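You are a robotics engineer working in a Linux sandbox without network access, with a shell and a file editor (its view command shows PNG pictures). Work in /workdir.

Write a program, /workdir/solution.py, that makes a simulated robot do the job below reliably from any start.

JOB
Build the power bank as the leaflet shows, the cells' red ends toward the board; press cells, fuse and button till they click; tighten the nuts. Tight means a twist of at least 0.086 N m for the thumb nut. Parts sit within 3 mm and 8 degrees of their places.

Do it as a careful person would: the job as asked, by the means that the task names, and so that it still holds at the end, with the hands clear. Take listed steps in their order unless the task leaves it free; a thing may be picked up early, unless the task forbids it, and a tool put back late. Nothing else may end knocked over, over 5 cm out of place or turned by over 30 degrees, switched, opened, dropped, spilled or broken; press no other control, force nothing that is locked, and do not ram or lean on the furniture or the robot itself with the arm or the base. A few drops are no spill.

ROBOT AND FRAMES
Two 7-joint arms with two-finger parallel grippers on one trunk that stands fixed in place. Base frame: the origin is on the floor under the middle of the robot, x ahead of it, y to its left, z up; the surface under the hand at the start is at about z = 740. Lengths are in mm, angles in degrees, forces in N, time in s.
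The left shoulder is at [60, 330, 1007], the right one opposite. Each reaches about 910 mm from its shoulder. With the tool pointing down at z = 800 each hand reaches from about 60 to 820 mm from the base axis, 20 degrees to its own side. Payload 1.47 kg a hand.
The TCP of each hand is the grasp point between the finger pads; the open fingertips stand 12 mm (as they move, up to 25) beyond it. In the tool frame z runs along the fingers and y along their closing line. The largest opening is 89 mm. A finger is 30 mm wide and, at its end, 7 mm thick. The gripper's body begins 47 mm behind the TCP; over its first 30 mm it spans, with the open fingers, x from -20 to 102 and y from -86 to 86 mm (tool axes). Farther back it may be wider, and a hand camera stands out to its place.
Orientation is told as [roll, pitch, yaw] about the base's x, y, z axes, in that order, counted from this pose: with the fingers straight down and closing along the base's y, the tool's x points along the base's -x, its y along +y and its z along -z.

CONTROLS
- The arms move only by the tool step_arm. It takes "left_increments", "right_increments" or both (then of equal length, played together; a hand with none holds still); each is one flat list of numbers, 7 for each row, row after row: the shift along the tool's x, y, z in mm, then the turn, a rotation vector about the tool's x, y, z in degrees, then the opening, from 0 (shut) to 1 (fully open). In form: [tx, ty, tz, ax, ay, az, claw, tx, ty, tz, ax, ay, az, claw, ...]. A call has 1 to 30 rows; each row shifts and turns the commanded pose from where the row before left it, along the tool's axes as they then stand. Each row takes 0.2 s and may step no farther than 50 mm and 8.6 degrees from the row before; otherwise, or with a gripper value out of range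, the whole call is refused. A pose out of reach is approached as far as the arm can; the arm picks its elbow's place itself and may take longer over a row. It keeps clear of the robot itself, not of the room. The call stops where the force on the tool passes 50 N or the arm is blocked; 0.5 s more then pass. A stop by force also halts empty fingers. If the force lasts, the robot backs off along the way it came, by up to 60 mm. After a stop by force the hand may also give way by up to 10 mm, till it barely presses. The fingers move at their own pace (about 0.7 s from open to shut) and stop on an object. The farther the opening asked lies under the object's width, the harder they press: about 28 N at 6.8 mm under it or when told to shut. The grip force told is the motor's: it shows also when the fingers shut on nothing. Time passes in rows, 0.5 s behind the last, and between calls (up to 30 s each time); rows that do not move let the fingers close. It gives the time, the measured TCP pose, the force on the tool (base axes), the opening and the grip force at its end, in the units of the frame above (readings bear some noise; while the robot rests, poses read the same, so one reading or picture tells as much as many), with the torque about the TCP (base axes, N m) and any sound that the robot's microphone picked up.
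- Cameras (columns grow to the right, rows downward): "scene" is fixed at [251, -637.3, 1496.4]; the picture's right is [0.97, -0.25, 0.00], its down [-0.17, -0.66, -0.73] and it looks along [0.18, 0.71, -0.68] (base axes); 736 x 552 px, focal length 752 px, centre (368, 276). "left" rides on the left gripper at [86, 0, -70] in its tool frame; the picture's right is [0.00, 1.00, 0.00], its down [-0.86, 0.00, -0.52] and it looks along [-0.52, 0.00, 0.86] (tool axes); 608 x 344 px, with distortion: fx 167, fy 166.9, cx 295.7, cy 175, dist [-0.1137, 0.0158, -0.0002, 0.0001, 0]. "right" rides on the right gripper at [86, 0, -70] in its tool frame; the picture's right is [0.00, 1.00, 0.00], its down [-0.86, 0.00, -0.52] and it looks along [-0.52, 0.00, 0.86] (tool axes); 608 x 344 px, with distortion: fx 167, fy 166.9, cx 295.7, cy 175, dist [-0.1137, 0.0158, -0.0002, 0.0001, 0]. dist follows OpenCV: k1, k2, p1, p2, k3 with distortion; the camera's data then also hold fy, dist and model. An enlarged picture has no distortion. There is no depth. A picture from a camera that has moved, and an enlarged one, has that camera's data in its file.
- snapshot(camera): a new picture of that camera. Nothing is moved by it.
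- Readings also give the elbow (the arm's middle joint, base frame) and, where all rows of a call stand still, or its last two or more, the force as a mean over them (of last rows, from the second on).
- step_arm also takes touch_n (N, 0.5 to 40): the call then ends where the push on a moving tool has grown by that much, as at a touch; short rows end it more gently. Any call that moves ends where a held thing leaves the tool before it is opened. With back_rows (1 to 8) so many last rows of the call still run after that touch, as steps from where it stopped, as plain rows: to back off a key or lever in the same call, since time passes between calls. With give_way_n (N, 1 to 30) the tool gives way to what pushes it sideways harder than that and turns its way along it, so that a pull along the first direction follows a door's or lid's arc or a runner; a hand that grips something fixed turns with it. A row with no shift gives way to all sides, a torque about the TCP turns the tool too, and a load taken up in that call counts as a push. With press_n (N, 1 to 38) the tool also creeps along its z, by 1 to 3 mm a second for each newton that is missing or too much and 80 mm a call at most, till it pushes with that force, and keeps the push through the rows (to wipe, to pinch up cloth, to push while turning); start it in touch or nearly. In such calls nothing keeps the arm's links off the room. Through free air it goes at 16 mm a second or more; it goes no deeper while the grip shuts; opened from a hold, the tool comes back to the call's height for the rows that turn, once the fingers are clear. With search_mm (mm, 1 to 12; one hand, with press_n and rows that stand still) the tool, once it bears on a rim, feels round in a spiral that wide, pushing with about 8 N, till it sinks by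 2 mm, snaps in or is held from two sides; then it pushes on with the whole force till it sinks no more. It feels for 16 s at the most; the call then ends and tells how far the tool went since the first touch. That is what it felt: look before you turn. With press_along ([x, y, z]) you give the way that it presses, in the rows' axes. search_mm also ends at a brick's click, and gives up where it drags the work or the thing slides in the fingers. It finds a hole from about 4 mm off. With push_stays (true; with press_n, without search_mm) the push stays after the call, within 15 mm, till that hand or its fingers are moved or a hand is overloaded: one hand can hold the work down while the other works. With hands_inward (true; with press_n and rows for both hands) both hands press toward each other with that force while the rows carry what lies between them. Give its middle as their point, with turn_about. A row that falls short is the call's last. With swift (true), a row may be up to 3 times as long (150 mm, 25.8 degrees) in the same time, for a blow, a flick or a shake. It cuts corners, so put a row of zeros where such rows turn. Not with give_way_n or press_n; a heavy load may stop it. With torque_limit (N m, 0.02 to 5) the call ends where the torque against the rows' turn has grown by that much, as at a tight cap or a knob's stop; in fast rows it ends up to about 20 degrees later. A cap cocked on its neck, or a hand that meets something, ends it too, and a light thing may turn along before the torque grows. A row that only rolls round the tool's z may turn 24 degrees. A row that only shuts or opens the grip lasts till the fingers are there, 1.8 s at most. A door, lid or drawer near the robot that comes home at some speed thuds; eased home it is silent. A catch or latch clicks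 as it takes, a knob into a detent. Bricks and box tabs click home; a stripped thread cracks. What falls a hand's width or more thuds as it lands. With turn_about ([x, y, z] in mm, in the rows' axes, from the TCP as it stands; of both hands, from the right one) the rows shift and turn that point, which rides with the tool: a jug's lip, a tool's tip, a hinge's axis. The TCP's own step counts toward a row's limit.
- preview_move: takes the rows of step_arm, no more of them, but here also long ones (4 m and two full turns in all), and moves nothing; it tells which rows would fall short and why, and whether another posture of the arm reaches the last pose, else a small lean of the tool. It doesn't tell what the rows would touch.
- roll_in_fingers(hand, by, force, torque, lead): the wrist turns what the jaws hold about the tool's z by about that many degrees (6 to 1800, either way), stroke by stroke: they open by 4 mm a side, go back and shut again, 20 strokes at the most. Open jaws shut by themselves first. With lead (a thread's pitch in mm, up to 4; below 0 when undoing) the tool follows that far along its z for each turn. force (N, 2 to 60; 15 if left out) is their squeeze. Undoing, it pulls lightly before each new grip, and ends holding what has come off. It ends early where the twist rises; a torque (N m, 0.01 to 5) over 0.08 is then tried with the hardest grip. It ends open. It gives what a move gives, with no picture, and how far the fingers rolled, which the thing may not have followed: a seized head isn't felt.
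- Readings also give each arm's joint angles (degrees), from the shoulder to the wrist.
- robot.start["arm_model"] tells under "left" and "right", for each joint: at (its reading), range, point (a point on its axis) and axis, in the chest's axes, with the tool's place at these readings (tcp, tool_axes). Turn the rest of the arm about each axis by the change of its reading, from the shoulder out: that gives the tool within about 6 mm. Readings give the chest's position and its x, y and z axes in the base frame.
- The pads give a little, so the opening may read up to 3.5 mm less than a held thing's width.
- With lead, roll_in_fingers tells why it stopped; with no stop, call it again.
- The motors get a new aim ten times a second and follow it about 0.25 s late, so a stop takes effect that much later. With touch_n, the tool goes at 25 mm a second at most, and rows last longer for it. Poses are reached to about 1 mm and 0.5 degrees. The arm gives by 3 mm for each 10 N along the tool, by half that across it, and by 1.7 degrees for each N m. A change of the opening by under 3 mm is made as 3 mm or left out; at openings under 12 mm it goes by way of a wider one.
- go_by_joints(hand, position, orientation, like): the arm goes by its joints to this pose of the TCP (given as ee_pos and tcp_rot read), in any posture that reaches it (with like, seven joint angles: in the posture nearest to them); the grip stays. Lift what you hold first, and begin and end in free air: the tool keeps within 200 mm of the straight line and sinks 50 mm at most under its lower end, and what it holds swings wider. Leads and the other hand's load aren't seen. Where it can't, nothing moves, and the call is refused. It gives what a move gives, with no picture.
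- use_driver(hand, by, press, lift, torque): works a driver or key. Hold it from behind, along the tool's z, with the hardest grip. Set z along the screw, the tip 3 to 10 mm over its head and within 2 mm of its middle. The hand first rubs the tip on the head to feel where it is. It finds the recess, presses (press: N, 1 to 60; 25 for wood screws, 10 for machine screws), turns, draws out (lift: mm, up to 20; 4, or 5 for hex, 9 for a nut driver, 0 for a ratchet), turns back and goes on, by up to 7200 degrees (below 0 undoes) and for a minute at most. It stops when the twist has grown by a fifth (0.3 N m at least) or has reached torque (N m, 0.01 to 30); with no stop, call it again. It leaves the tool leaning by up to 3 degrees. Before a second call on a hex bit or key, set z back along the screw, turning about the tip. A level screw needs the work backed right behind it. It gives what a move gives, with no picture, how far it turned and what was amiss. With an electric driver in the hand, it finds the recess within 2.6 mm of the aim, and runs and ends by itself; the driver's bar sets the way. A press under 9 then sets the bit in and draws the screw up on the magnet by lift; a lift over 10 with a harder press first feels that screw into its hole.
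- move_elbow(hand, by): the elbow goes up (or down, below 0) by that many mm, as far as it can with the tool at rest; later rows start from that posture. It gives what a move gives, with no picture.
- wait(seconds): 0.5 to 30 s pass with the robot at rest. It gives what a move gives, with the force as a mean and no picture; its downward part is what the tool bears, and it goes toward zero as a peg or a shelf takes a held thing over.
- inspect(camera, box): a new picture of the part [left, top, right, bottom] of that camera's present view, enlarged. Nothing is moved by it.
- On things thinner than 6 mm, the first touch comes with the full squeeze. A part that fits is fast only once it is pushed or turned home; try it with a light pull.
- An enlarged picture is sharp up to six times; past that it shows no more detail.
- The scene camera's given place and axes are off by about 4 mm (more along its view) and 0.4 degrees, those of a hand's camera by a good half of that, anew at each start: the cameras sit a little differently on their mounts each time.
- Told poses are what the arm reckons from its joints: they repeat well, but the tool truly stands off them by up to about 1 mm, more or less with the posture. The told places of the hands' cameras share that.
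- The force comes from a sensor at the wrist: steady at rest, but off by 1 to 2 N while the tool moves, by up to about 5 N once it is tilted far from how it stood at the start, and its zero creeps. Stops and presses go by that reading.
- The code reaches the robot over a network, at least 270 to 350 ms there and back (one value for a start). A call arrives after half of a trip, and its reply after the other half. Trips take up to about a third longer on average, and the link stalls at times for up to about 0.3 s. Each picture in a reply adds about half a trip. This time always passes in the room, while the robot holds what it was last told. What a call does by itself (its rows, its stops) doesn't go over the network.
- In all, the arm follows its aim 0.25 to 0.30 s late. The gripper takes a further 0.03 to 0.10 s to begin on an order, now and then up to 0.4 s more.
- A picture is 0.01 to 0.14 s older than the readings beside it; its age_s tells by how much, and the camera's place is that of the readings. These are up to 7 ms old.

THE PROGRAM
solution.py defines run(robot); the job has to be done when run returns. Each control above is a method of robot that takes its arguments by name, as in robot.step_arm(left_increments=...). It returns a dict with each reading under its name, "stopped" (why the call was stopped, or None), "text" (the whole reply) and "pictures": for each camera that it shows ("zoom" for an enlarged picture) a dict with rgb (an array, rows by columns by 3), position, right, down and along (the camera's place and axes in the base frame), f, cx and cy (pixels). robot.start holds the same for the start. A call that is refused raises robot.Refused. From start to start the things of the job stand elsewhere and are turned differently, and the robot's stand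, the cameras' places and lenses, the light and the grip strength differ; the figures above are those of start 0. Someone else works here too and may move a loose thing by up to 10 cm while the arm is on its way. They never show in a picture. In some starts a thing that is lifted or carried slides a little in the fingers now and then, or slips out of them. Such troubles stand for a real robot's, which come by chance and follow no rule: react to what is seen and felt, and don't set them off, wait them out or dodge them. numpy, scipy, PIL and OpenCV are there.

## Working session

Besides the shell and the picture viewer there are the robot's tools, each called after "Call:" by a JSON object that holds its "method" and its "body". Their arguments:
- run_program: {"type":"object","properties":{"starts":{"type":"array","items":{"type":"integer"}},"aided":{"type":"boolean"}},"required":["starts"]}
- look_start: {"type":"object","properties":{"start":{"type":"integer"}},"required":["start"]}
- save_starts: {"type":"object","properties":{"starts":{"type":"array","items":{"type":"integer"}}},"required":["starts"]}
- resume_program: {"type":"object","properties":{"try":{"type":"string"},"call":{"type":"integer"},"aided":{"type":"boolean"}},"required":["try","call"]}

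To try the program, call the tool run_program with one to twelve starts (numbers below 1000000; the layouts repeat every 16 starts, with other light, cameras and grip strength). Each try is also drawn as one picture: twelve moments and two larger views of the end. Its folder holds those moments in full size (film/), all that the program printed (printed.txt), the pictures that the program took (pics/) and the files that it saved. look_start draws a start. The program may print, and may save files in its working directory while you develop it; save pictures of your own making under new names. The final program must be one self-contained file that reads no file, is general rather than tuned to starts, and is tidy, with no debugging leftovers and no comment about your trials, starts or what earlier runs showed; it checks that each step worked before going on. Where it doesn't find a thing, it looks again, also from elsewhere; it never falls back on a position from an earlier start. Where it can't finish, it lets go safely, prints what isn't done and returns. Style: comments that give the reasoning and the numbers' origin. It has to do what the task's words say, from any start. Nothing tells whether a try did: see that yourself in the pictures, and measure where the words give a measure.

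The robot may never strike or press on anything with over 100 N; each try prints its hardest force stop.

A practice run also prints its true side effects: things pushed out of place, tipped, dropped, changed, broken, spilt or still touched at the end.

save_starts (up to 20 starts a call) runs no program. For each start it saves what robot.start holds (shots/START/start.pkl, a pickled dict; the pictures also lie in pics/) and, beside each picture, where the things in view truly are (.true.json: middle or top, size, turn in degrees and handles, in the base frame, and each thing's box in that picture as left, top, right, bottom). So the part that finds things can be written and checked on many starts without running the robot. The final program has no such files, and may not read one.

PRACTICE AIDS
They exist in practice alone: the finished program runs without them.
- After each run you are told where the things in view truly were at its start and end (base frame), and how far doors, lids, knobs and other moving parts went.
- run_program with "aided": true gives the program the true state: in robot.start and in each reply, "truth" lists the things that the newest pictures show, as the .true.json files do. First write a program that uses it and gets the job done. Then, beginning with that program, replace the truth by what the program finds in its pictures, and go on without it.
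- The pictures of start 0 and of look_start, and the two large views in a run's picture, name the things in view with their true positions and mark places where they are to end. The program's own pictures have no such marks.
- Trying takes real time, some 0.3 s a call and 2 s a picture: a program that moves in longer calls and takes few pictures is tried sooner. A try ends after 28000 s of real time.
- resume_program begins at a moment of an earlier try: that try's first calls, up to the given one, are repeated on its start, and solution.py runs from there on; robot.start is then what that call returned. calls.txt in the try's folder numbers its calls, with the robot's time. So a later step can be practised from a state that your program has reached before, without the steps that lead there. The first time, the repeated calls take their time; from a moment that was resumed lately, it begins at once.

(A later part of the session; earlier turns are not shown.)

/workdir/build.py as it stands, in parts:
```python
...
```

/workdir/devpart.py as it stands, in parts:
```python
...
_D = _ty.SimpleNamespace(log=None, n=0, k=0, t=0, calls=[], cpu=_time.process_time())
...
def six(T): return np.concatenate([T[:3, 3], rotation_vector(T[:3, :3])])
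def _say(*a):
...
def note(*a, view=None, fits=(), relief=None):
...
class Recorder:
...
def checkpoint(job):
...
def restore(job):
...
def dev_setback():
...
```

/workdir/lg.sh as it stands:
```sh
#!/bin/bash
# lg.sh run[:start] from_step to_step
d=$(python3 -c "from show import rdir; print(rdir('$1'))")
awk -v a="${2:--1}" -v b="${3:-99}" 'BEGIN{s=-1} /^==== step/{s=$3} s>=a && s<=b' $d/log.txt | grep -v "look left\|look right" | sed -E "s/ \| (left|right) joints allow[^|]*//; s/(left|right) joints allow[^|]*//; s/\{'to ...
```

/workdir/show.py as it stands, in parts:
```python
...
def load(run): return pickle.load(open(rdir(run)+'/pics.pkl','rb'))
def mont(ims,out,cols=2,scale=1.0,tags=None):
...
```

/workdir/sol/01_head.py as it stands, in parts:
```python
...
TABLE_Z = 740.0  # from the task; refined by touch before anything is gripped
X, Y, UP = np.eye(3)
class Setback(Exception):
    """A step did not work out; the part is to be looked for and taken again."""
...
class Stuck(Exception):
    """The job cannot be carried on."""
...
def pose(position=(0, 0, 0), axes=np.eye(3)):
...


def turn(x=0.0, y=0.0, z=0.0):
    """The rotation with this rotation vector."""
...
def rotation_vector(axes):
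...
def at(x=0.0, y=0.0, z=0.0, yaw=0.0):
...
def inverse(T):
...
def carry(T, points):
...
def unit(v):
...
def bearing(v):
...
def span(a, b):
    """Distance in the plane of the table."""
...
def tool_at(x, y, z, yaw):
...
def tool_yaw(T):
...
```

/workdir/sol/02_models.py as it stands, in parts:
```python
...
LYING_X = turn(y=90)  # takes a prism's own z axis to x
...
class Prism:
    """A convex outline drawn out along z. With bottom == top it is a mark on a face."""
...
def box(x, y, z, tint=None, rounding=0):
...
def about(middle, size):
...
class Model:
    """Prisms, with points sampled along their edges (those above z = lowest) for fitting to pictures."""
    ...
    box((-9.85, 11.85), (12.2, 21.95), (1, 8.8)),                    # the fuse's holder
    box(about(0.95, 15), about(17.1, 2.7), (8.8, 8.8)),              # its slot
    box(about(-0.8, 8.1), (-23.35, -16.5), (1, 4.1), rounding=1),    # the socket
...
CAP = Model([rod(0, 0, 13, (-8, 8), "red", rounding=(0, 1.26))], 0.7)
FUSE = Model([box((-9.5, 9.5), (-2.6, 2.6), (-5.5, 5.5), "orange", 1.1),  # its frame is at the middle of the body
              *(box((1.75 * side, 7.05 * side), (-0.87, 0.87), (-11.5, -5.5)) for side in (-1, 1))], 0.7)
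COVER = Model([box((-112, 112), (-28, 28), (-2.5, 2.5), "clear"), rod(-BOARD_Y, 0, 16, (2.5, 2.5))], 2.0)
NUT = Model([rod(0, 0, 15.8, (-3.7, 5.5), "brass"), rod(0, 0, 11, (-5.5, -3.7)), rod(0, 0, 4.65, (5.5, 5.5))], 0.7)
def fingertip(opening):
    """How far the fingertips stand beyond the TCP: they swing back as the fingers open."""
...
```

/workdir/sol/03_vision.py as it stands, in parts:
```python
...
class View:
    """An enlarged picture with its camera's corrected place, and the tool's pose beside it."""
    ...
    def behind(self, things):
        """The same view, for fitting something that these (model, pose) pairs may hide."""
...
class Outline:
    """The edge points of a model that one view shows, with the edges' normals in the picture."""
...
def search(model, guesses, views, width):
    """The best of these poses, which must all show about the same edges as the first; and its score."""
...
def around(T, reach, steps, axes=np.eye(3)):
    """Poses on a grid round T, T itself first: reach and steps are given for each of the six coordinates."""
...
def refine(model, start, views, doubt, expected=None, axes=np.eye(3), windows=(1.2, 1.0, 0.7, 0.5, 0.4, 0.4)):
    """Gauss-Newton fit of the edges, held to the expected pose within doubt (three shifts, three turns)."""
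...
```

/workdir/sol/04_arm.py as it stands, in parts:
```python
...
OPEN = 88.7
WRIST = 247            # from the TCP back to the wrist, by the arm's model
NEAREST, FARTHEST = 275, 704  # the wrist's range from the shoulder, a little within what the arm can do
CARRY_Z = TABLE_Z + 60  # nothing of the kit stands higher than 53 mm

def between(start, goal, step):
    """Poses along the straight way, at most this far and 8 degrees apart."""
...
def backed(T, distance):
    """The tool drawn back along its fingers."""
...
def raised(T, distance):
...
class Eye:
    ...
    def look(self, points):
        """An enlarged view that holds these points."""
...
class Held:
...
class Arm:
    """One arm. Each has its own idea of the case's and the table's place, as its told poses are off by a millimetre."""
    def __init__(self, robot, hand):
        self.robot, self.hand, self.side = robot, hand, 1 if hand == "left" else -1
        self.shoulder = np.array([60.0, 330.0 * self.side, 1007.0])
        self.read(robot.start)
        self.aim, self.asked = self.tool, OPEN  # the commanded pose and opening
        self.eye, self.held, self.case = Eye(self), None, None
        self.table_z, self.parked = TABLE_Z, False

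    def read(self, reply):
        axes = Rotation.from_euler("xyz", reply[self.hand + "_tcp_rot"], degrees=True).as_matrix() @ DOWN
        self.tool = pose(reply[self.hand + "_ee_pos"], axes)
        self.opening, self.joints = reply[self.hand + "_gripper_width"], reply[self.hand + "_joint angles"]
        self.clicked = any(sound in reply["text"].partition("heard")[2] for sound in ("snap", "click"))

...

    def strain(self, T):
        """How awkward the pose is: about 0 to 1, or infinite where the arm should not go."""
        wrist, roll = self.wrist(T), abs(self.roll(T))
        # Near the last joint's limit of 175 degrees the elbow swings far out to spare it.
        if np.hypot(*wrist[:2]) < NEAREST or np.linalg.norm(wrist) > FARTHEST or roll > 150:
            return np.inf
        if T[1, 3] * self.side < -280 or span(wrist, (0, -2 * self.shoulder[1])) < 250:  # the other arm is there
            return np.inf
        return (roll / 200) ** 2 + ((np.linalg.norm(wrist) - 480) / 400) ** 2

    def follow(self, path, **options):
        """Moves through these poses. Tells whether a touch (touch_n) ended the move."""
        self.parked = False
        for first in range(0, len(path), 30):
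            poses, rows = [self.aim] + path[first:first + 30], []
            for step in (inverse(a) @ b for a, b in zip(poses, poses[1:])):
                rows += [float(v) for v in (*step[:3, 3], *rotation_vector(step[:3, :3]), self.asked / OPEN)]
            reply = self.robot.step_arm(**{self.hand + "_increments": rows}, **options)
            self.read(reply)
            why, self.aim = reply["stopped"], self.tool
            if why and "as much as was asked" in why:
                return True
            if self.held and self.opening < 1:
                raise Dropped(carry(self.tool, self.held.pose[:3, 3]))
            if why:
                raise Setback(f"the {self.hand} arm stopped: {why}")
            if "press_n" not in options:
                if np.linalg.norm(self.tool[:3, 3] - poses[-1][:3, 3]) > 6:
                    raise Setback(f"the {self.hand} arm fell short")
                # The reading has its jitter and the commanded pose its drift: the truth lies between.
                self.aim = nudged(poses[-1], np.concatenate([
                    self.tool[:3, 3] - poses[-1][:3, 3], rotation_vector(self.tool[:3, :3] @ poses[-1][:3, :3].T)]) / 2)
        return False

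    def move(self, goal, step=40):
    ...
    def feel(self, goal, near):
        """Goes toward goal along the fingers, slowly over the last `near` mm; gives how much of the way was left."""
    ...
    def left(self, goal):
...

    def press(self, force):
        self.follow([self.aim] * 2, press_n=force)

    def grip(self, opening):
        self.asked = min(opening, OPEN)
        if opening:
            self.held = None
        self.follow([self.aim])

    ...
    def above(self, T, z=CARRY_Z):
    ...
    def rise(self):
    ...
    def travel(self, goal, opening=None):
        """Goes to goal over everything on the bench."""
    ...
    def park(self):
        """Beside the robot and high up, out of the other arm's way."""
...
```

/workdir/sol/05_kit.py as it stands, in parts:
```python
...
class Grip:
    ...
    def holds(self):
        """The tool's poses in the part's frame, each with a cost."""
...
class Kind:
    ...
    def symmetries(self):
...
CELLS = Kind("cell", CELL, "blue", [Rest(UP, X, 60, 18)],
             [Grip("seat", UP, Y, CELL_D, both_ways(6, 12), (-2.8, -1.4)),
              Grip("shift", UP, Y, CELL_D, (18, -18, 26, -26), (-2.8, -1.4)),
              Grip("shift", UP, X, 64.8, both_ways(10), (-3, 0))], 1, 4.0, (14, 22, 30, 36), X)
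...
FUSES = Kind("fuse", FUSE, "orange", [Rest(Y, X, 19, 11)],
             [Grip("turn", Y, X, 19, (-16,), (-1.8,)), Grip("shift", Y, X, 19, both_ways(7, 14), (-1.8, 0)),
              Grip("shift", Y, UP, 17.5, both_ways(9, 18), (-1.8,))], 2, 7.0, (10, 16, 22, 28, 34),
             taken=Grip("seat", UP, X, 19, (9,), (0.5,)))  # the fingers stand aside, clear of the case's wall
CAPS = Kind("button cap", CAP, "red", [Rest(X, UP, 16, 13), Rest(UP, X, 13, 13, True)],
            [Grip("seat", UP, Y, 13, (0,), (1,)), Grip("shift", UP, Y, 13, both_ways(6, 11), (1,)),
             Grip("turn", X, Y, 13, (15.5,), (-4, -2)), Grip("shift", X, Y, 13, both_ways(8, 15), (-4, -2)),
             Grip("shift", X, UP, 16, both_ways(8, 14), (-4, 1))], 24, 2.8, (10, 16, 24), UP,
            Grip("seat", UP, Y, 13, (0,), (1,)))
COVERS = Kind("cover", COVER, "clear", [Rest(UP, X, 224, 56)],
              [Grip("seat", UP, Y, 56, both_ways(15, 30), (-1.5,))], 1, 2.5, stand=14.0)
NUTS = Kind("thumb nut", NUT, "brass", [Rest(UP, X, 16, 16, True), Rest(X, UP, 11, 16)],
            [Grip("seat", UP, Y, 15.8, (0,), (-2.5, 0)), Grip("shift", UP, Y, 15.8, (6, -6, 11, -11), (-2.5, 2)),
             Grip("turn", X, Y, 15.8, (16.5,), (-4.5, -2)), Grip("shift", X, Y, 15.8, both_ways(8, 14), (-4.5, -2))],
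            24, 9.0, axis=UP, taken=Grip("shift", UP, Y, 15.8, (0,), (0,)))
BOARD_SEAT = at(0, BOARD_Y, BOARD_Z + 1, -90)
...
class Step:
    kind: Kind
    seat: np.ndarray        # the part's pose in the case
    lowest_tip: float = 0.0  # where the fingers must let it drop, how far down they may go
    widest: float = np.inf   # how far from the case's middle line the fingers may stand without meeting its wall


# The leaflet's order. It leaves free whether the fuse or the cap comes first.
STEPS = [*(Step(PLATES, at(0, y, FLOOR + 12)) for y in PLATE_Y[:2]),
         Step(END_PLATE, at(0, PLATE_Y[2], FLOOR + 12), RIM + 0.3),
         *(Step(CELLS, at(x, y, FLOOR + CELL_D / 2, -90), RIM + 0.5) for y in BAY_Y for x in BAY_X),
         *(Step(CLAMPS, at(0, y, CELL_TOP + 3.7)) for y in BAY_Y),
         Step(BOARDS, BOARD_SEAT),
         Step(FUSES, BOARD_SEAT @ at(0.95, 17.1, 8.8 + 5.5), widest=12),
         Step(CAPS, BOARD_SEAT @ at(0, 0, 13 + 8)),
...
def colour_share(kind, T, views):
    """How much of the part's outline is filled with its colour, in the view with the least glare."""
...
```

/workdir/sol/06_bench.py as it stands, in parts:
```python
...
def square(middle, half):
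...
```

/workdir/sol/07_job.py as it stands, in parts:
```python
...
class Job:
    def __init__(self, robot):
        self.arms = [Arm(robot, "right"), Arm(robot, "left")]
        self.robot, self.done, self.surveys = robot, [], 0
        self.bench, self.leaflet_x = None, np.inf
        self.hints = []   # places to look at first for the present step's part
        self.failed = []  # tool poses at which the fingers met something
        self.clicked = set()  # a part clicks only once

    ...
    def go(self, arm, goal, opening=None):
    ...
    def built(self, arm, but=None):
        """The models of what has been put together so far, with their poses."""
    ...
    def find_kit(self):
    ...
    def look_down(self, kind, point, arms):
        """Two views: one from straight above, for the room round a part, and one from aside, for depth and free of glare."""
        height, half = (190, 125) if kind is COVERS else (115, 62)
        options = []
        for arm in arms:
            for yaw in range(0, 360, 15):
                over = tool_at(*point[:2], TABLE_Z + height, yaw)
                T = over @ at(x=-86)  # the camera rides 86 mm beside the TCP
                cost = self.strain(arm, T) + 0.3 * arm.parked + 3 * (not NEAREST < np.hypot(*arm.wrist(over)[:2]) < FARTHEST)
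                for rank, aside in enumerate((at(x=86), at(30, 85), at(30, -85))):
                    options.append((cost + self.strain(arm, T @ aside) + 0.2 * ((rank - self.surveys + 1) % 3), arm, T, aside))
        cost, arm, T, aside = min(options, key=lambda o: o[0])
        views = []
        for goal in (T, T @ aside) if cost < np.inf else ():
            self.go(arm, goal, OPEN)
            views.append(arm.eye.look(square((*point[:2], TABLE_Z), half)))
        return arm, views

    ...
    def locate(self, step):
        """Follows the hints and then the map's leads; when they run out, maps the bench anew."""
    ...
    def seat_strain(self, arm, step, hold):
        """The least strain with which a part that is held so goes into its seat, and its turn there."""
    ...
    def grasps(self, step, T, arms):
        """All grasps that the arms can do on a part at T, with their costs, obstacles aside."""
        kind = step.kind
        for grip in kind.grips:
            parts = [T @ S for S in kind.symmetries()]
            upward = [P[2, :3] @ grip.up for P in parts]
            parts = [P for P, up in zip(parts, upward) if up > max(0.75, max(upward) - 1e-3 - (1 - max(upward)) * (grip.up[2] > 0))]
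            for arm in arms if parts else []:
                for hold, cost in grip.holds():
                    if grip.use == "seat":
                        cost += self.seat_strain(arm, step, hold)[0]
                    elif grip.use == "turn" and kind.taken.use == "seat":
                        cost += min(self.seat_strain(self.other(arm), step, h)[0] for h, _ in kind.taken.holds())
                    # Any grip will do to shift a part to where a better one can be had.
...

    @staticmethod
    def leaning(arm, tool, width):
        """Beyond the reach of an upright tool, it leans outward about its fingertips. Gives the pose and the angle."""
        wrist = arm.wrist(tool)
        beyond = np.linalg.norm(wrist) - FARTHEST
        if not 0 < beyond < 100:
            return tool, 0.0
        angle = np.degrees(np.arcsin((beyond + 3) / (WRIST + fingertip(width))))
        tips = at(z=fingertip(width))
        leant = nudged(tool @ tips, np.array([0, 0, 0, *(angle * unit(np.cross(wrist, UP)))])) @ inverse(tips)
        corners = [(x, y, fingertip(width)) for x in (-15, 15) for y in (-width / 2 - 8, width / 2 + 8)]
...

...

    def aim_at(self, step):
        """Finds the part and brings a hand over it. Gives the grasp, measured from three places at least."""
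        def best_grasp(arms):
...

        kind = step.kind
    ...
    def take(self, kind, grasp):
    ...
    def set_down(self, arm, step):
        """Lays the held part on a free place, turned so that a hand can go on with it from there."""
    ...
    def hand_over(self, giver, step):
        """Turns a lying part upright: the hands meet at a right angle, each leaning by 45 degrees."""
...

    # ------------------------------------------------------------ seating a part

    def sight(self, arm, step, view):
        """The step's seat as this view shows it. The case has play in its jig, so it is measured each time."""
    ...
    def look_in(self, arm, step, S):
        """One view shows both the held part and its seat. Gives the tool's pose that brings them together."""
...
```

View /workdir/pics/m.png

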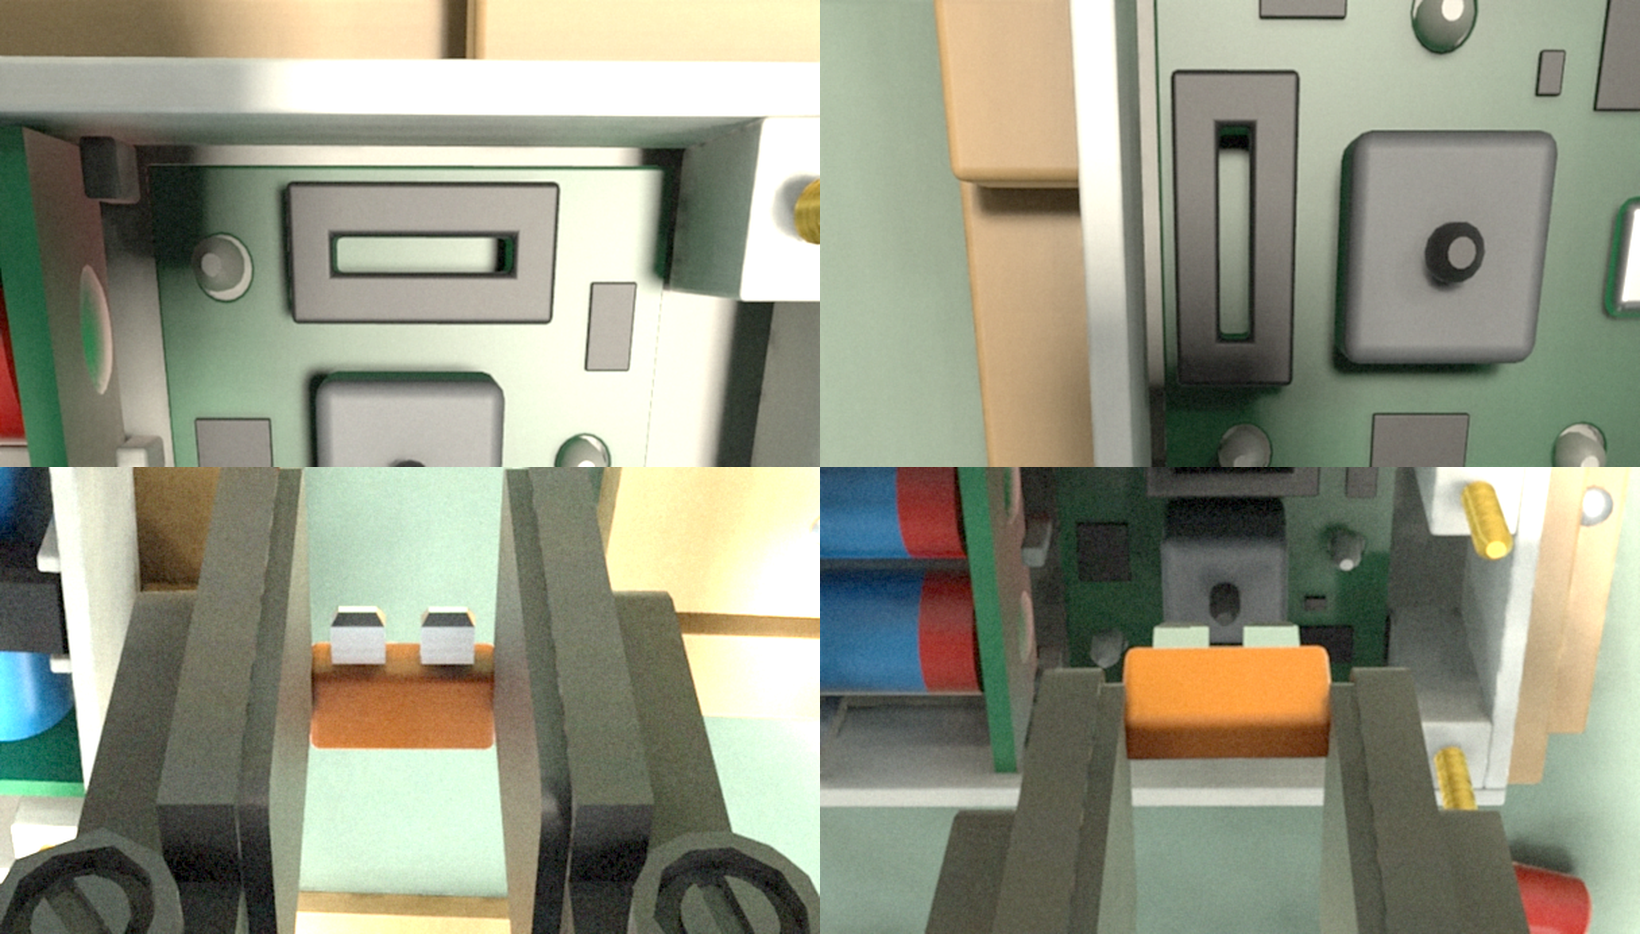

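```bash
cd /workdir && cat > exp/fuse4.py <<'EOF'
def _truth(job, arm, tag):
    r = job.robot._r.inspect(camera=arm.hand, box=[220,150,370,260]); _D.n += 1
    _D.k += 1; cv2.imwrite(f'd{_D.k:03d}.jpg', (255*(r['pictures']['zoom']['rgb']/255.)**.5).astype(np.uint8)[..., ::-1])
    _say('  @ truth', tag, f'[d{_D.k}]', [(t['name'][:7], t['centre'], t['yaw'], t.get('tilt'), t['foot_top_z']) for t in r.get('truth', []) if 'fuse' in str(t) or 'board' in str(t)])
def fetch(self, step):
    arm = self.arms[0]
    for a in self.arms: a.aim = a.tool
    self.arms[1].parked = True
    arm.asked, arm.parked = 0, False
    arm.held = Held(FUSE, pose((9.36, 0, 25.97), turn(127.19, 127.19, 0.19)))
    return arm
Job.fetch = fetch
def put_in(self, arm, step):
    S = self.seat_strain(arm, step, inverse(arm.held.pose))[1]
    home = self.look_in(arm, step, S)
    note('home', six(home))
    arm.move(raised(home, 10), 20)
    arm.follow(between(arm.aim, raised(home, -1), 0.7), touch_n=1.5)
    note('touch', arm.tool[:3,3]-home[:3,3])
    along = [float(v) for v in arm.aim[:3,:3].T @ arm.case[:3,:3] @ unit((-SLOPE, 0, -1))]
    for f in (6, 12, 18, 24, 30):
        arm.follow([arm.aim]*2, press_n=f, press_along=along)
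        note('pressed', arm.tool[:3,3]-home[:3,3])
        _truth(self, arm, f)
        if arm.clicked: break
    c = arm.clicked
    arm.follow([arm.aim]*2, press_n=2, press_along=along)
    _truth(self, arm, 'eased')
    if c:
        arm.grip(25)
        _truth(self, arm, 'open')
    arm.rise()
    raise Stuck('exp')
Job.put_in = put_in
Arm.park = lambda s: None
SLOPE = 0.25
EOF
python3 build.py dev sb=1 resume=runs/022_start3:10 extra=exp/fuse4.py
```

```text
resume runs/022_start3 call 293
```

Call:
{"method": "resume_program", "body": {"try": "runs/026_start3", "call": 324, "aided": true}}

```text
start 3: the program ran to its end; ended at 722 s after 19 calls; force stops 0; side effects: none; picture: runs/027_start3/film.png
truly, at the start (base frame, mm): contact plate middle [278.0, 35.0, 755.0], turned -90.0 degrees; contact plate middle [278.0, -5.0, 755.0], turned -90.0 degrees; contact plate middle [278.0, -45.0, 755.0], turned -90.0 degrees; cell clamp middle [224.0, 167.0, 744.0], turned -142.0 degrees; cell clamp middle [591.0, -187.0, 744.0], turned 66.0 degrees; circuit board middle [336.0, -274.0, 750.0], turned -107.0 degrees; clear cover middle [523.0, -45.0, 756.0], turned -90.0 degrees; blue cell middle [242.0, 84.0, 749.0], turned 176.0 degrees; blue cell middle [258.0, 154.0, 749.0], turned -110.0 degrees; blue cell middle [545.0, 131.0, 749.0], turned -69.0 degrees; blue cell middle [597.0, -97.0, 749.0], turned 39.0 degrees; orange fuse middle [329.0, -58.0, 743.0], turned -177.0 degrees; red button cap middle [329.0, -173.0, 746.0], turned -107.0 degrees; thumb nut middle [481.0, -47.0, 745.0], turned -143.0 degrees; thumb nut middle [290.0, -197.0, 745.0], turned 12.0 degrees; thumb nut middle [217.0, 14.0, 745.0], turned -157.0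 degrees
truly, at the end (base frame, mm): contact plate middle [407.0, 48.0, 762.0], turned -90.0 degrees; contact plate middle [407.0, -91.0, 762.0], turned -90.0 degrees; contact plate middle [407.0, -21.0, 762.0], turned -90.0 degrees; cell clamp middle [407.0, 14.0, 772.0], turned 90.0 degrees; cell clamp middle [407.0, -57.0, 772.0], turned -90.0 degrees; circuit board middle [407.0, -120.0, 764.0], turned -90.0 degrees; clear cover middle [523.0, -45.0, 756.0], turned -90.0 degrees; blue cell middle [396.0, -56.0, 759.0], turned -90.0 degrees; blue cell middle [419.0, 14.0, 759.0], turned -90.0 degrees; blue cell middle [419.0, -56.0, 759.0], turned -90.0 degrees; blue cell middle [396.0, 14.0, 759.0], turned -90.0 degrees; orange fuse middle [424.0, -120.0, 766.0], turned -90.0 degrees; red button cap middle [329.0, -173.0, 746.0], turned -107.0 degrees; thumb nut middle [481.0, -47.0, 745.0], turned -143.0 degrees; thumb nut middle [290.0, -197.0, 745.0], turned 12.0 degrees; thumb nut middle [217.0, 14.0, 745.0], turned -157.0 degrees
Stopped: exp. Not done: fuse, button cap, cover, thumb nut, thumb nut, thumb nut, thumb nut.
```

```bash
cd /workdir && W=260 ./lg.sh 27:3 10 10 | sed -E "s/'press_along': \[[^]]*\]//"
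```

```text
==== step 10 fuse call 293 t700.5 cpu 1
#294 t702.8 r 2  [415.2 -122.4 837.2] [0.0 0.2 -180.0] F [0.8 0.6 -0.5] w 18.9 J3 18 J7 31 
  @ in hand [  9.36   0.    25.97 127.19 127.19   0.19] [  9.38  -0.4   26.85 127.17 127.17   0.21] 0.74 [d001]
  @ sight [ 406.11 -120.34  754.06   -0.03   -0.08  -89.77] 0.64 [0.09 0.02 0.14] [d002]
  @ home [ 413.71 -121.62  795.18  179.94    0.35    0.36] 
#296 t704.9 r 2  [413.4 -122.2 805.1] [-0.1 0.2 -180.0] F [1.0 1.0 -0.6] w 18.9 J3 18 J7 33 
#297 t707.5 r 16 {'touch_n': 1.5} [414.1 -121.9 801.2] [0.0 0.2 -180.0] F [1.0 0.5 0.1] w 18.9 J3 18 J7 33 | stopped in row 9 (right hand): TOUCH
  @ touch [ 0.39 -0.28  6.02] 
#298 t708.9 r 2 {'press_n': 6 } [414.6 -121.8 799.2] [0.1 0.7 -179.6] F [2.7 0.0 4.0] w 18.9 J3 18 J7 34 
  @ pressed [ 0.89 -0.18  4.02] 
  @ truth 6 [d3] [('circuit' [409.0 -121.0 765.0] -90.0 10 [751.0 780.0]) ('orange ' [425.0 -121.0 771.0] -90.0 2 [762.0 780.0])]
#300 t710.7 r 2 {'press_n': 12 } [414.7 -121.7 798.1] [0.2 0.8 -179.8] F [1.7 -2.0 9.2] w 18.9 J3 18 J7 34 
  @ pressed [ 0.99 -0.08  2.92] 
  @ truth 12 [d4] [('circuit' [409.0 -121.0 766.0] -90.0 12 [750.0 782.0]) ('orange ' [425.0 -121.0 770.0] -90.0 2 [761.0 779.0])]
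#302 t712.5 r 2 {'press_n': 18 } [414.6 -121.2 797.3] [0.1 1.2 -179.8] F [2.8 -2.4 14.8] w 18.9 J3 18 J7 34 
  @ pressed [0.89 0.42 2.12] 
  @ truth 18 [d5] [('circuit' [409.0 -120.0 766.0] -90.0 12 [750.0 782.0]) ('orange ' [425.0 -121.0 769.0] -90.0 3 [760.0 778.0])]
#304 t714.2 r 2 {'press_n': 24 } [415.0 -121.0 795.6] [0.0 1.5 -179.8] F [1.5 -2.9 20.6] w 18.9 J3 18 J7 35 
  @ pressed [1.29 0.62 0.42] 
  @ truth 24 [d6] [('circuit' [410.0 -120.0 766.0] -90.0 12 [750.0 782.0]) ('orange ' [426.0 -120.0 768.0] -90.0 1 [759.0 777.0])]
#306 t716.0 r 2 {'press_n': 30 } [415.6 -121.2 789.9] [-0.2 1.7 -179.9] F [4.6 -3.5 19.7] w 19.2 J3 17 J7 35 | heard: snap
  @ pressed [ 1.89  0.42 -5.28] 
  @ truth 30 [d7] [('circuit' [409.0 -119.0 765.0] -90.0 10 [750.0 780.0]) ('orange ' [426.0 -120.0 765.0] -90.0 6 [755.0 774.0])]
#308 t717.8 r 2 {'press_n': 2 } [414.7 -120.8 790.9] [-0.1 1.1 -179.6] F [8.0 2.3 1.9] w 19.2 J3 18 J7 35 
  @ truth eased [d8] [('circuit' [408.0 -119.0 765.0] -90.0 5 [752.0 777.0]) ('orange ' [425.0 -120.0 766.0] -90.0 6 [756.0 775.0])]
#310 t719.9 r 1  [414.5 -119.7 790.8] [0.0 1.1 -179.6] F [0.7 3.2 -0.5] w 25.0 J3 18 J7 35 
  @ truth open [d9] [('circuit' [407.0 -120.0 764.0] -90.0 0 [754.0 773.0]) ('orange ' [424.0 -120.0 766.0] -90.0 0 [757.0 775.0])]
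#312 t721.7 r 2  [410.1 -122.4 821.9] [-0.1 0.4 -179.7] F [0.7 0.4 -0.8] w 25.3 J3 18 J7 32 
```

```bash
cd /workdir && python3 - <<'EOF'
def sub(f,a,b,n=1):
    s=open(f).read(); assert s.count(a)>=1,(f,a); open(f,'w').write(s.replace(a,b,n))
s=open('sol/02_models.py').read()
a=s.index("FUSE = Model("); b=s.index("COVER = Model(")
s=s[:a]+'''BLADE = np.array([(5.5, -1), (10.3, -1), (11.9, -0.4), (11.9, 0.4), (10.3, 1), (5.5, 1)])  # from the side, tapered
FUSE = Model([box((-9.5, 9.5), (-2.6, 2.6), (-5.5, 5.5), "orange", 1.1),  # its frame is at the middle of the body
              *(Prism(BLADE, *about(x, 5.2), axes=LYING_X) for x in (-4.4, 4.4))], 0.7)
'''+s[b:]
s=s.replace("box(about(0.95, 15), about(17.1, 2.7), (8.8, 8.8)),   ","box(about(0.95, 15), about(17.1, 3.0), (8.8, 8.8)),   ")
open('sol/02_models.py','w').write(s)
EOF
cat > t19.py <<'EOF'
import pickle,numpy as np,cv2,types,glob
src=''.join(open(f).read() for f in sorted(glob.glob('sol/0*.py'))); exec(src)
np.set_printoptions(precision=2,suppress=True)
def note(*a,**k): pass
def six(T): return np.concatenate([T[:3, 3], rotation_vector(T[:3, :3])])
from show import mont
V=pickle.load(open('runs/026_start3/views.pkl','rb'))
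ims=[]
for tag,rgb,f,c,cam,tool in V[2:5]:
    eye=types.SimpleNamespace(correction=np.eye(4),table_colour=None)
    v=View(dict(rgb=rgb,f=f,cx=c[0]+.5,cy=c[1]+.5,position=cam[:3,3],right=cam[:3,0],down=cam[:3,1],along=cam[:3,2]),eye,tool,18.9)
    eye.table_colour=np.array([-0.15,-0.1,4.6])
    if tag=='held': T=tool@pose((9.36,0,25.97),turn(127.19,127.19,.19))
    else:
        g=FUSES.grips[0]; T=tool@inverse(next(g.holds())[0])
    fit=refine(FUSE,T,[v],(0.3,.3,2,.03,.1,.03),T,tool[:3,:3],(1.5,1.2,1,.7,.5,.4))
    print(tag,six(inverse(tool)@T),six(inverse(tool)@fit.pose),fit.match)
    im=(255*np.clip(rgb/np.percentile(rgb,97),0,1)**.7).astype(np.uint8); im=cv2.resize(im[60:280,170:430],None,fx=2,fy=2)
    for uv in Outline(FUSE,fit.pose,v).uv: cv2.circle(im,tuple(np.round((uv-[170,60]+.5)*2-.5).astype(int)),1,(0,0,255),-1)
    ims.append(im)
mont(ims,'pics/m.png',3,1)
EOF
OPENBLAS_NUM_THREADS=1 python3 t19.py
```

```text
giver [-16.     0.    23.45 -69.28 -69.28  69.28] [-16.01   0.11  24.03 -69.41 -69.41  69.2 ] 0.7142331316535648
held [  9.36   0.    25.97 127.19 127.19   0.19] [  9.87  -0.37  26.38 127.24 127.22   0.08] 0.7422112875470986
held [  9.36   0.    25.97 127.19 127.19   0.19] [ 10.05  -0.36  26.17 127.24 127.23   0.08] 0.709098957034015
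```

View /workdir/pics/m.png

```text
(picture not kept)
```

```bash
cd /workdir && grep -l "left the tool" runs/*/log.txt runs/*/printed.txt 2>/dev/null; for f in $(grep -l "left the tool" runs/*/log.txt); do grep -B3 -A1 "left the tool" $f | cut -c1-260; done; git status 2>/dev/null | head -2; grep -n "BLADE" sol/02_models.py
```

```text
runs/011_start9/log.txt
runs/020_start0/log.txt
t156.3 grip [374.8, 177.5, 770.2] [0.2, 0.0, -180.0] F [0.3, 0.0, 0.4] w 14.9 27.5 
t157.5 go [373.7, 178.1, 831.6] [0.1, 0.0, -180.0] F [0.2, 0.1, -0.2] w 14.9 27.7 
t159.6 go [457.3, 55.2, 831.7] [0.1, 0.0, 180.0] F [0.5, -0.2, 0.1] w 10.5 1.9 
t160.4 go [454.1, 60.7, 831.3] [0.1, 0.0, -180.0] F [-0.1, 0.2, 0.1] w 0.0 21.6 stopped in row 1 (left hand): the held thing left the tool; the commanded pose is now the measured one
@@ thumb nut [  3.7  -6.2 -41.1] 74.0 66.0 0
#60 t147.5 r 1  [276.7, 134.8, 820.4] [0.1, -0.1, 179.9] F [-0.2, 0.0, 0.3] w 12.9 J3 -13 J7 60 right joints allow a turn about the tool's z of: [150.0, -280.0]
#61 t150.6 r 11 {'touch_n': 3} [277.2, 134.4, 785.0] [0.1, -0.1, 179.9] F [-0.3, 0.3, 0.3] w 12.9 J3 -12 J7 59 right joints allow a turn about the tool's z of: [150.0, -280.0]
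#62 t151.8 r 1  [277.3, 134.7, 785.9] [-0.4, 0.0, 179.9] F [-0.1, 0.3, 1.8] w 2.7 J3 -12 J7 59 right joints allow a turn about the tool's z of: [150.0, -280.0]
#63 t153.1 r 3  [277.3, 134.3, 843.0] [-0.2, 0.0, 179.9] F [0.1, -0.2, -0.2] w 0.0 J3 -13 J7 61 right joints allow a turn about the tool's z of: [120.0, -250.0] | stopped in row 3 (right hand): the held thing left the tool; the commanded pose is now the measur
  @ SETBACK it slipped out of the fingers 
142:BLADE = np.array([(5.5, -1), (10.3, -1), (11.9, -0.4), (11.9, 0.4), (10.3, 1), (5.5, 1)])  # from the side, tapered
144:              *(Prism(BLADE, *about(x, 5.2), axes=LYING_X) for x in (-4.4, 4.4))], 0.7)
```

```bash
cd /workdir && python3 - <<'EOF'
def sub(f,a,b,n=1):
    s=open(f).read(); assert s.count(a)>=1,(f,a); open(f,'w').write(s.replace(a,b,n))
def cut(f,a,b,new):
    s=open(f).read(); i=s.index(a); j=s.index(b,i) if b else len(s); open(f,'w').write(s[:i]+new+s[j:])
A='sol/04_arm.py'
sub(A,"CARRY_Z = TABLE_Z + 60","SHY = 215              # how far it stays from the other arm's pedestal\nCARRY_Z = TABLE_Z + 60")
sub(A,"""        self.read(robot.start)
""","""        self.clicked = False  # stays set till the next part is put in
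        self.read(robot.start)
""")
sub(A,"self.clicked = any(","self.clicked |= any(")
cut(A,"    def strain(self, T):","    def follow(",'''    def shortfall(self, T):
        """The level shift that would bring the wrist within its range."""
        wrist = self.wrist(T)
        flat, farthest = wrist[:2], np.sqrt(max(FARTHEST ** 2 - wrist[2] ** 2, 0))
        allowed = unit(flat) * np.clip(np.linalg.norm(flat), NEAREST, farthest)
        beside = allowed + [0, 2 * self.shoulder[1]]
        return np.append(allowed + unit(beside) * max(0.0, SHY - np.linalg.norm(beside)) - flat, 0)

    def strain(self, T):
        """How awkward the pose is: about 0 to 1, or infinite where the arm should not go."""
        roll = abs(self.roll(T))
        # Near the last joint's limit of 175 degrees the elbow swings far out to spare it.
        if roll > 150 or np.linalg.norm(self.shortfall(T)) > 0.1 or T[1, 3] * self.side < -330:
            return np.inf
        return (roll / 200) ** 2 + ((np.linalg.norm(self.wrist(T)) - 480) / 400) ** 2

''')
cut(A,"    def press(self, force):","    def grip(",'''    def press(self, force, way=-UP):
        self.follow([self.aim] * 2, press_n=force, press_along=(self.aim[:3, :3].T @ unit(way)).tolist())

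''')
K='sol/05_kit.py'
sub(K,"""    widest: float = np.inf   # how far from the case's middle line the fingers may stand without meeting its wall
""","""    widest: float = np.inf   # how far from the case's middle line the fingers may stand without meeting its wall
    slant: float = 0.0       # how much the push leans toward the case's -x
""")
sub(K,"Step(FUSES, BOARD_SEAT @ at(0.95, 17.1, 8.8 + 5.5), widest=12),","""# The fuse's holder lies outside of the three pegs that bear the board, so a straight push tips the board out.
         Step(FUSES, BOARD_SEAT @ at(0.95, 17.1, 8.8 + 5.2), widest=12, slant=0.25),""")
sub(K,"2, 7.0, (10, 16, 22, 28, 34),","2, 8.0, (6, 14, 22, 30, 37),")
J='sol/07_job.py'
sub(J,"self.clicked = set()  # a part clicks only once","self.fast = set()  # steps whose part has clicked or come tight")
sub(J,"3 * (not NEAREST < np.hypot(*arm.wrist(over)[:2]) < FARTHEST)","3 * (np.linalg.norm(arm.shortfall(over)) > 0.1)")
cut(J,"    def leaning(arm, tool, width):","        tips = at(",'''    def leaning(arm, tool, width):
        """Out of an upright tool's range, it leans about its fingertips. Gives the pose and the angle."""
        shift = arm.shortfall(tool)
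        if not 0.1 < np.linalg.norm(shift) < 100:
            return tool, 0.0
        angle = np.degrees(np.arcsin((np.linalg.norm(shift) + 3) / (WRIST + fingertip(width))))
''')
sub(J,"unit(np.cross(wrist, UP))","unit(np.cross(UP, shift))")
sub(J,'''    def aim_at(self, step):
        """Finds the part and brings a hand over it. Gives the grasp, measured from three places at least."""''','''    def aim_at(self, step, arm, T, views):
        """Brings a hand over the part that was seen at T. Gives the grasp, measured from three places at least."""''')
sub(J,'''        kind = step.kind
        arm, T, views = self.locate(step)
        self.hints = [T[:3, 3]]
        grasp''','''        kind = step.kind
        grasp''')
cut(J,"    def fetch(self, step):","    # ------------------------------------------------------------ seating a part","")
cut(J,"    def put_in(self, arm, step):",None,'''    def put_in(self, arm, step):
        """Lowers the held part into its seat; where it catches, looks again and tries a little aside."""
        kind, arm.clicked = step.kind, False
        S = self.seat_strain(arm, step, inverse(arm.held.pose))[1]
        for aside in ((0, 0), (0, 0), (0.7, 0), (-0.7, 0), (0, 0.7), (0, -0.7), (1.4, 0), (-1.4, 0)):
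            home = self.look_in(arm, step, S) @ at(*aside)
            end = raised(home, max(-2.0, arm.case[2, 3] + step.lowest_tip + fingertip(arm.opening) - home[2, 3]))
            arm.follow(between(arm.aim, raised(home, arm.left(home) - 4), 20))
            arm.feel(end, kind.slack + 10)
            high = arm.tool[2, 3] - max(home[2, 3], end[2, 3])
            note("lowered", high, (inverse(home) @ arm.tool)[:3, 3])  # dev
            # The fuse and the cap would topple if they were let go before they have clicked.
            if high < (1.0 if step.lowest_tip else kind.slack) and (kind not in (FUSES, CAPS) or self.click(arm, step)):
                return home @ arm.held.pose
        raise Setback("it would not go into its seat")

    def click(self, arm, step):
        """Pushes harder and harder till the part clicks, then eases off. Tells whether it did."""
        way = arm.case[:3, :3] @ (-step.slant, 0, -1)
        for force in step.kind.forces:
            if not arm.clicked:
                arm.press(force, way)
        arm.press(2, way)
        if arm.clicked:
            self.fast.add(step)
        return arm.clicked

    def push(self, arm, step, T):
        """Pushes a part that lies in its seat home with the shut fingertips."""
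        top = tool_at(*T[:2, 3], carry(T, step.kind.model.corners)[:, 2].max() + fingertip(0), tool_yaw(arm.aim))
        arm.follow(between(arm.aim, raised(arm.aim, max(1.0, 35 - arm.left(top))), 14))
        arm.grip(0)
        arm.move(raised(top, arm.left(top) - 2))
        if arm.feel(raised(top, -2), 9) > step.kind.slack + 2 or not self.click(arm, step):
            raise Setback("it did not click")

    def tighten(self, arm, step):
        """A margin over the 0.086 N m asked. The thread is M4, 0.7 mm a turn."""
        arm.held = None
        for _ in range(6):
            reply = self.robot.roll_in_fingers(hand=arm.hand, by=1800, lead=0.7, torque=0.12)
            arm.read(reply)
            arm.aim, arm.asked = arm.tool, arm.opening
            if reply["stopped"]:
                if "torque asked" in reply["stopped"]:
                    return self.fast.add(step)
                break
        raise Setback("it did not come tight")

    def check(self, arm, step):
        """Looks whether the part sits where it belongs."""
        kind, seat = step.kind, arm.case @ step.seat
        arm.asked = OPEN if kind is COVERS else arm.asked
        arm.rise()
        arm.travel(arm.above(tool_at(*seat[:3, 3], tool_yaw(arm.aim)), CARRY_Z + 15), OPEN)
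        view = arm.eye.look(square(seat[:3, 3], 105 if kind is COVERS else 35))
        if kind not in (COVERS, NUTS):
            seat = self.sight(arm, step, view.behind([(kind.model, seat)]))
        view = view.behind(self.built(arm))
        T, _ = search(kind.model, around(seat, (2, 2, 0, 0, 0, 2), (0.5, 0.5, 1, 1, 1, 1)), [view], 0.6)
        fit = refine(kind.model, T, [view], (2, 2, 0.3, 0.5, 0.5, 2), seat)
        note("check", six(inverse(seat) @ fit.pose), fit.match, colour_share(kind, fit.pose, [view]), view=view, fits=[(kind.model, fit.pose)])  # dev
        if fit.match < 0.25 or span(fit.pose[:3, 3], seat[:3, 3]) > 2.5:
            raise Setback("it does not sit right")

    # ------------------------------------------------------------ going through the leaflet

    def seat_under(self, arm, kind, T):
        """The open step, if any, in whose seat a part at T lies: it may have been left there or fallen into it."""
        for step in STEPS:
            if step.kind.model is kind.model and step not in self.done:
                highest = kind.slack if kind.forces or kind is NUTS else 2
                for off in (inverse(arm.case @ step.seat @ S) @ T for S in kind.symmetries()):
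                    if (span(off[:3, 3], (0, 0)) < 3 and -3 < off[2, 3] < highest
                            and np.linalg.norm(rotation_vector(off[:3, :3])) < 7 + 180 / 24 * (kind.axis is not None)):
                        return step
        return None

    def finish_in_place(self, arm, step, T):
        """Makes a part fast that was found in its seat."""
        if step not in self.fast and (step.kind.forces or step.kind is NUTS):
            tool = min((tool_at(*T[:3, 3], bearing(arm.case[:3, 0]) + yaw) for yaw in (-90, 90)), key=arm.strain)
            arm.travel(arm.above(tool), 25)
            arm.clicked = False
            if step.kind is NUTS:
                arm.feel(raised(tool, fingertip(25) - 2.5), 5)
                self.tighten(arm, step)
            else:
                self.push(arm, step, T)

    def advance(self, step):
        """One round of work: the step's part is fitted, or else laid where a better grip on it can be had."""
        kind = step.kind
        arm, T, views = self.locate(step)
        self.hints = [T[:3, 3]]
        own = self.seat_under(arm, kind, T)
        if own:
            note("found in seat", STEPS.index(own))  # dev
            self.finish_in_place(arm, own, T)
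            return self.done.append(own)
        grasp = self.aim_at(step, arm, T, views)
        self.take(kind, grasp)
        arm, use = grasp.arm, grasp.grip.use
        if use == "turn":
            arm, use = self.hand_over(arm, step), kind.taken.use
        if use == "shift":
            return self.set_down(arm, step)
        T = self.put_in(arm, step)
        self.hints = [T[:3, 3]]
        if kind is NUTS:
            self.tighten(arm, step)
        else:
            arm.grip(max(arm.opening + (10 if kind is COVERS else 5.5), 12.5))
        if kind is CELLS:  # the fingers are too thick to reach down beside it
            self.push(arm, step, T)
        self.check(arm, step)
        self.done.append(step)

    def let_go(self, step):
        """After a setback: hands apart and up, and what they still hold laid down."""
        for arm in self.arms:
            if arm.held and arm.opening < 1:
                arm.held = None
            if arm.aim[2, 2] > -0.8 and not arm.held:
                arm.move(backed(arm.aim, 50))
            arm.rise()
        for arm in self.arms:
            if arm.held:
                self.set_down(arm, step)

    def do(self, step):
        self.hints, self.failed, setback = [], [], False
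        for _ in range(10):
            try:
                if setback:
                    self.let_go(step)
                    setback = False
                self.advance(step)
                if step in self.done:
                    return
            except Setback as trouble:
                print(f"{step.kind.name}: {trouble}")
                note("SETBACK", trouble); dev_setback()  # dev
                setback = True
                if isinstance(trouble, Dropped):
                    self.hints = [trouble.place]
        raise Stuck(f"the {step.kind.name} could not be fitted")

    def open_steps(self):
        return [step for step in STEPS if step not in self.done]

    def build(self):
        self.find_kit()
        while self.open_steps():
            checkpoint(self)  # dev
            self.do(self.open_steps()[0])

    def withdraw(self):
        for step in self.open_steps()[:1]:
            self.let_go(step)
        for arm in sorted(self.arms, key=lambda a: a.aim[2, 3]):
            arm.park()


def run(robot):
    robot = Recorder(robot)  # dev
    job = Job(robot)
    restore(job)  # dev
    for work in (job.build, job.withdraw):
        try:
            work()
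        except (Stuck, Setback, robot.Refused) as trouble:
            print(f"Stopped: {trouble}.")
    missing = ", ".join(step.kind.name for step in job.open_steps())
    print(f"Not done: {missing}." if missing else "The power bank is built.")
''')
EOF
python3 build.py dev sb=3 resume=runs/022_start3:10 && cat > t20.py <<'EOF'
import numpy as np,glob,types,pickle
exec(''.join(open(f).read() for f in sorted(glob.glob('sol/0*.py'))))
def note(*a,**k): pass
robot=types.SimpleNamespace(start=pickle.load(open('shots/0/start.pkl','rb')))
robot.start.setdefault('text','')
job=Job(robot); job.leaflet_x=1000
for a in job.arms: a.case=at(407.5,55,740)
step=STEPS[3]
for x in range(200,801,50):
    row=''
    for y in range(-360,361,40):
        worst=0
        for yaw in range(0,360,45):
            c=min((g.cost for g in job.grasps(step,at(x,y,749,yaw),job.arms)),default=99); worst=max(worst,c)
        row+=f'{worst:4.0f}'
    print(x,row)
EOF
OPENBLAS_NUM_THREADS=1 timeout 500 python3 t20.py
```

```text
resume runs/022_start3 call 293
200   99   6   5   5   5   0   0   0   0   1   1   1   0   1   5   5   5   6  99
250    6   5   4   4   0   0   0   0   0   1   1   1   0   1   1   4   4   5   6
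300    5   1   1   1   1   0   0   0   0   0   1   1   1   1   1   1   1   1   5
350    1   1   1   1   1   1   0   0   0   0   1   1   1   1   1   1   1   1   1
400    1   1   1   1   0   0   0   0   0   0   1   0   0   0   0   1   1   1   1
450    1   1   1   1   1   0   0   0   0   0   0   0   0   0   0   0   1   1   1
500    1   1   1   1   1   0   0   0   0   0   0   0   0   0   0   0   0   0   1
550    1   1   1   1   1   1   0   0   0   1   0   0   0   0   0   0   0   0   0
600    1   1   1   1   1   1   1   0   1   1   1   0   1   0   0   0   1   1   1
650    1   1   1   1   1   1   1   1   1   1   1   1   1   1   1   1   1   1   1
700    1   1   1   1   1   1   1   1   1   5   1   1   1   1   1   1   1   1   1
750    1   1   1   1   1   5   5   5   5   6   5   5   5   5   1   1   1   1   1
800    5   5   5   5   5   6   6   6   6   7   6   6   6   6   5   5   5   5   5
```

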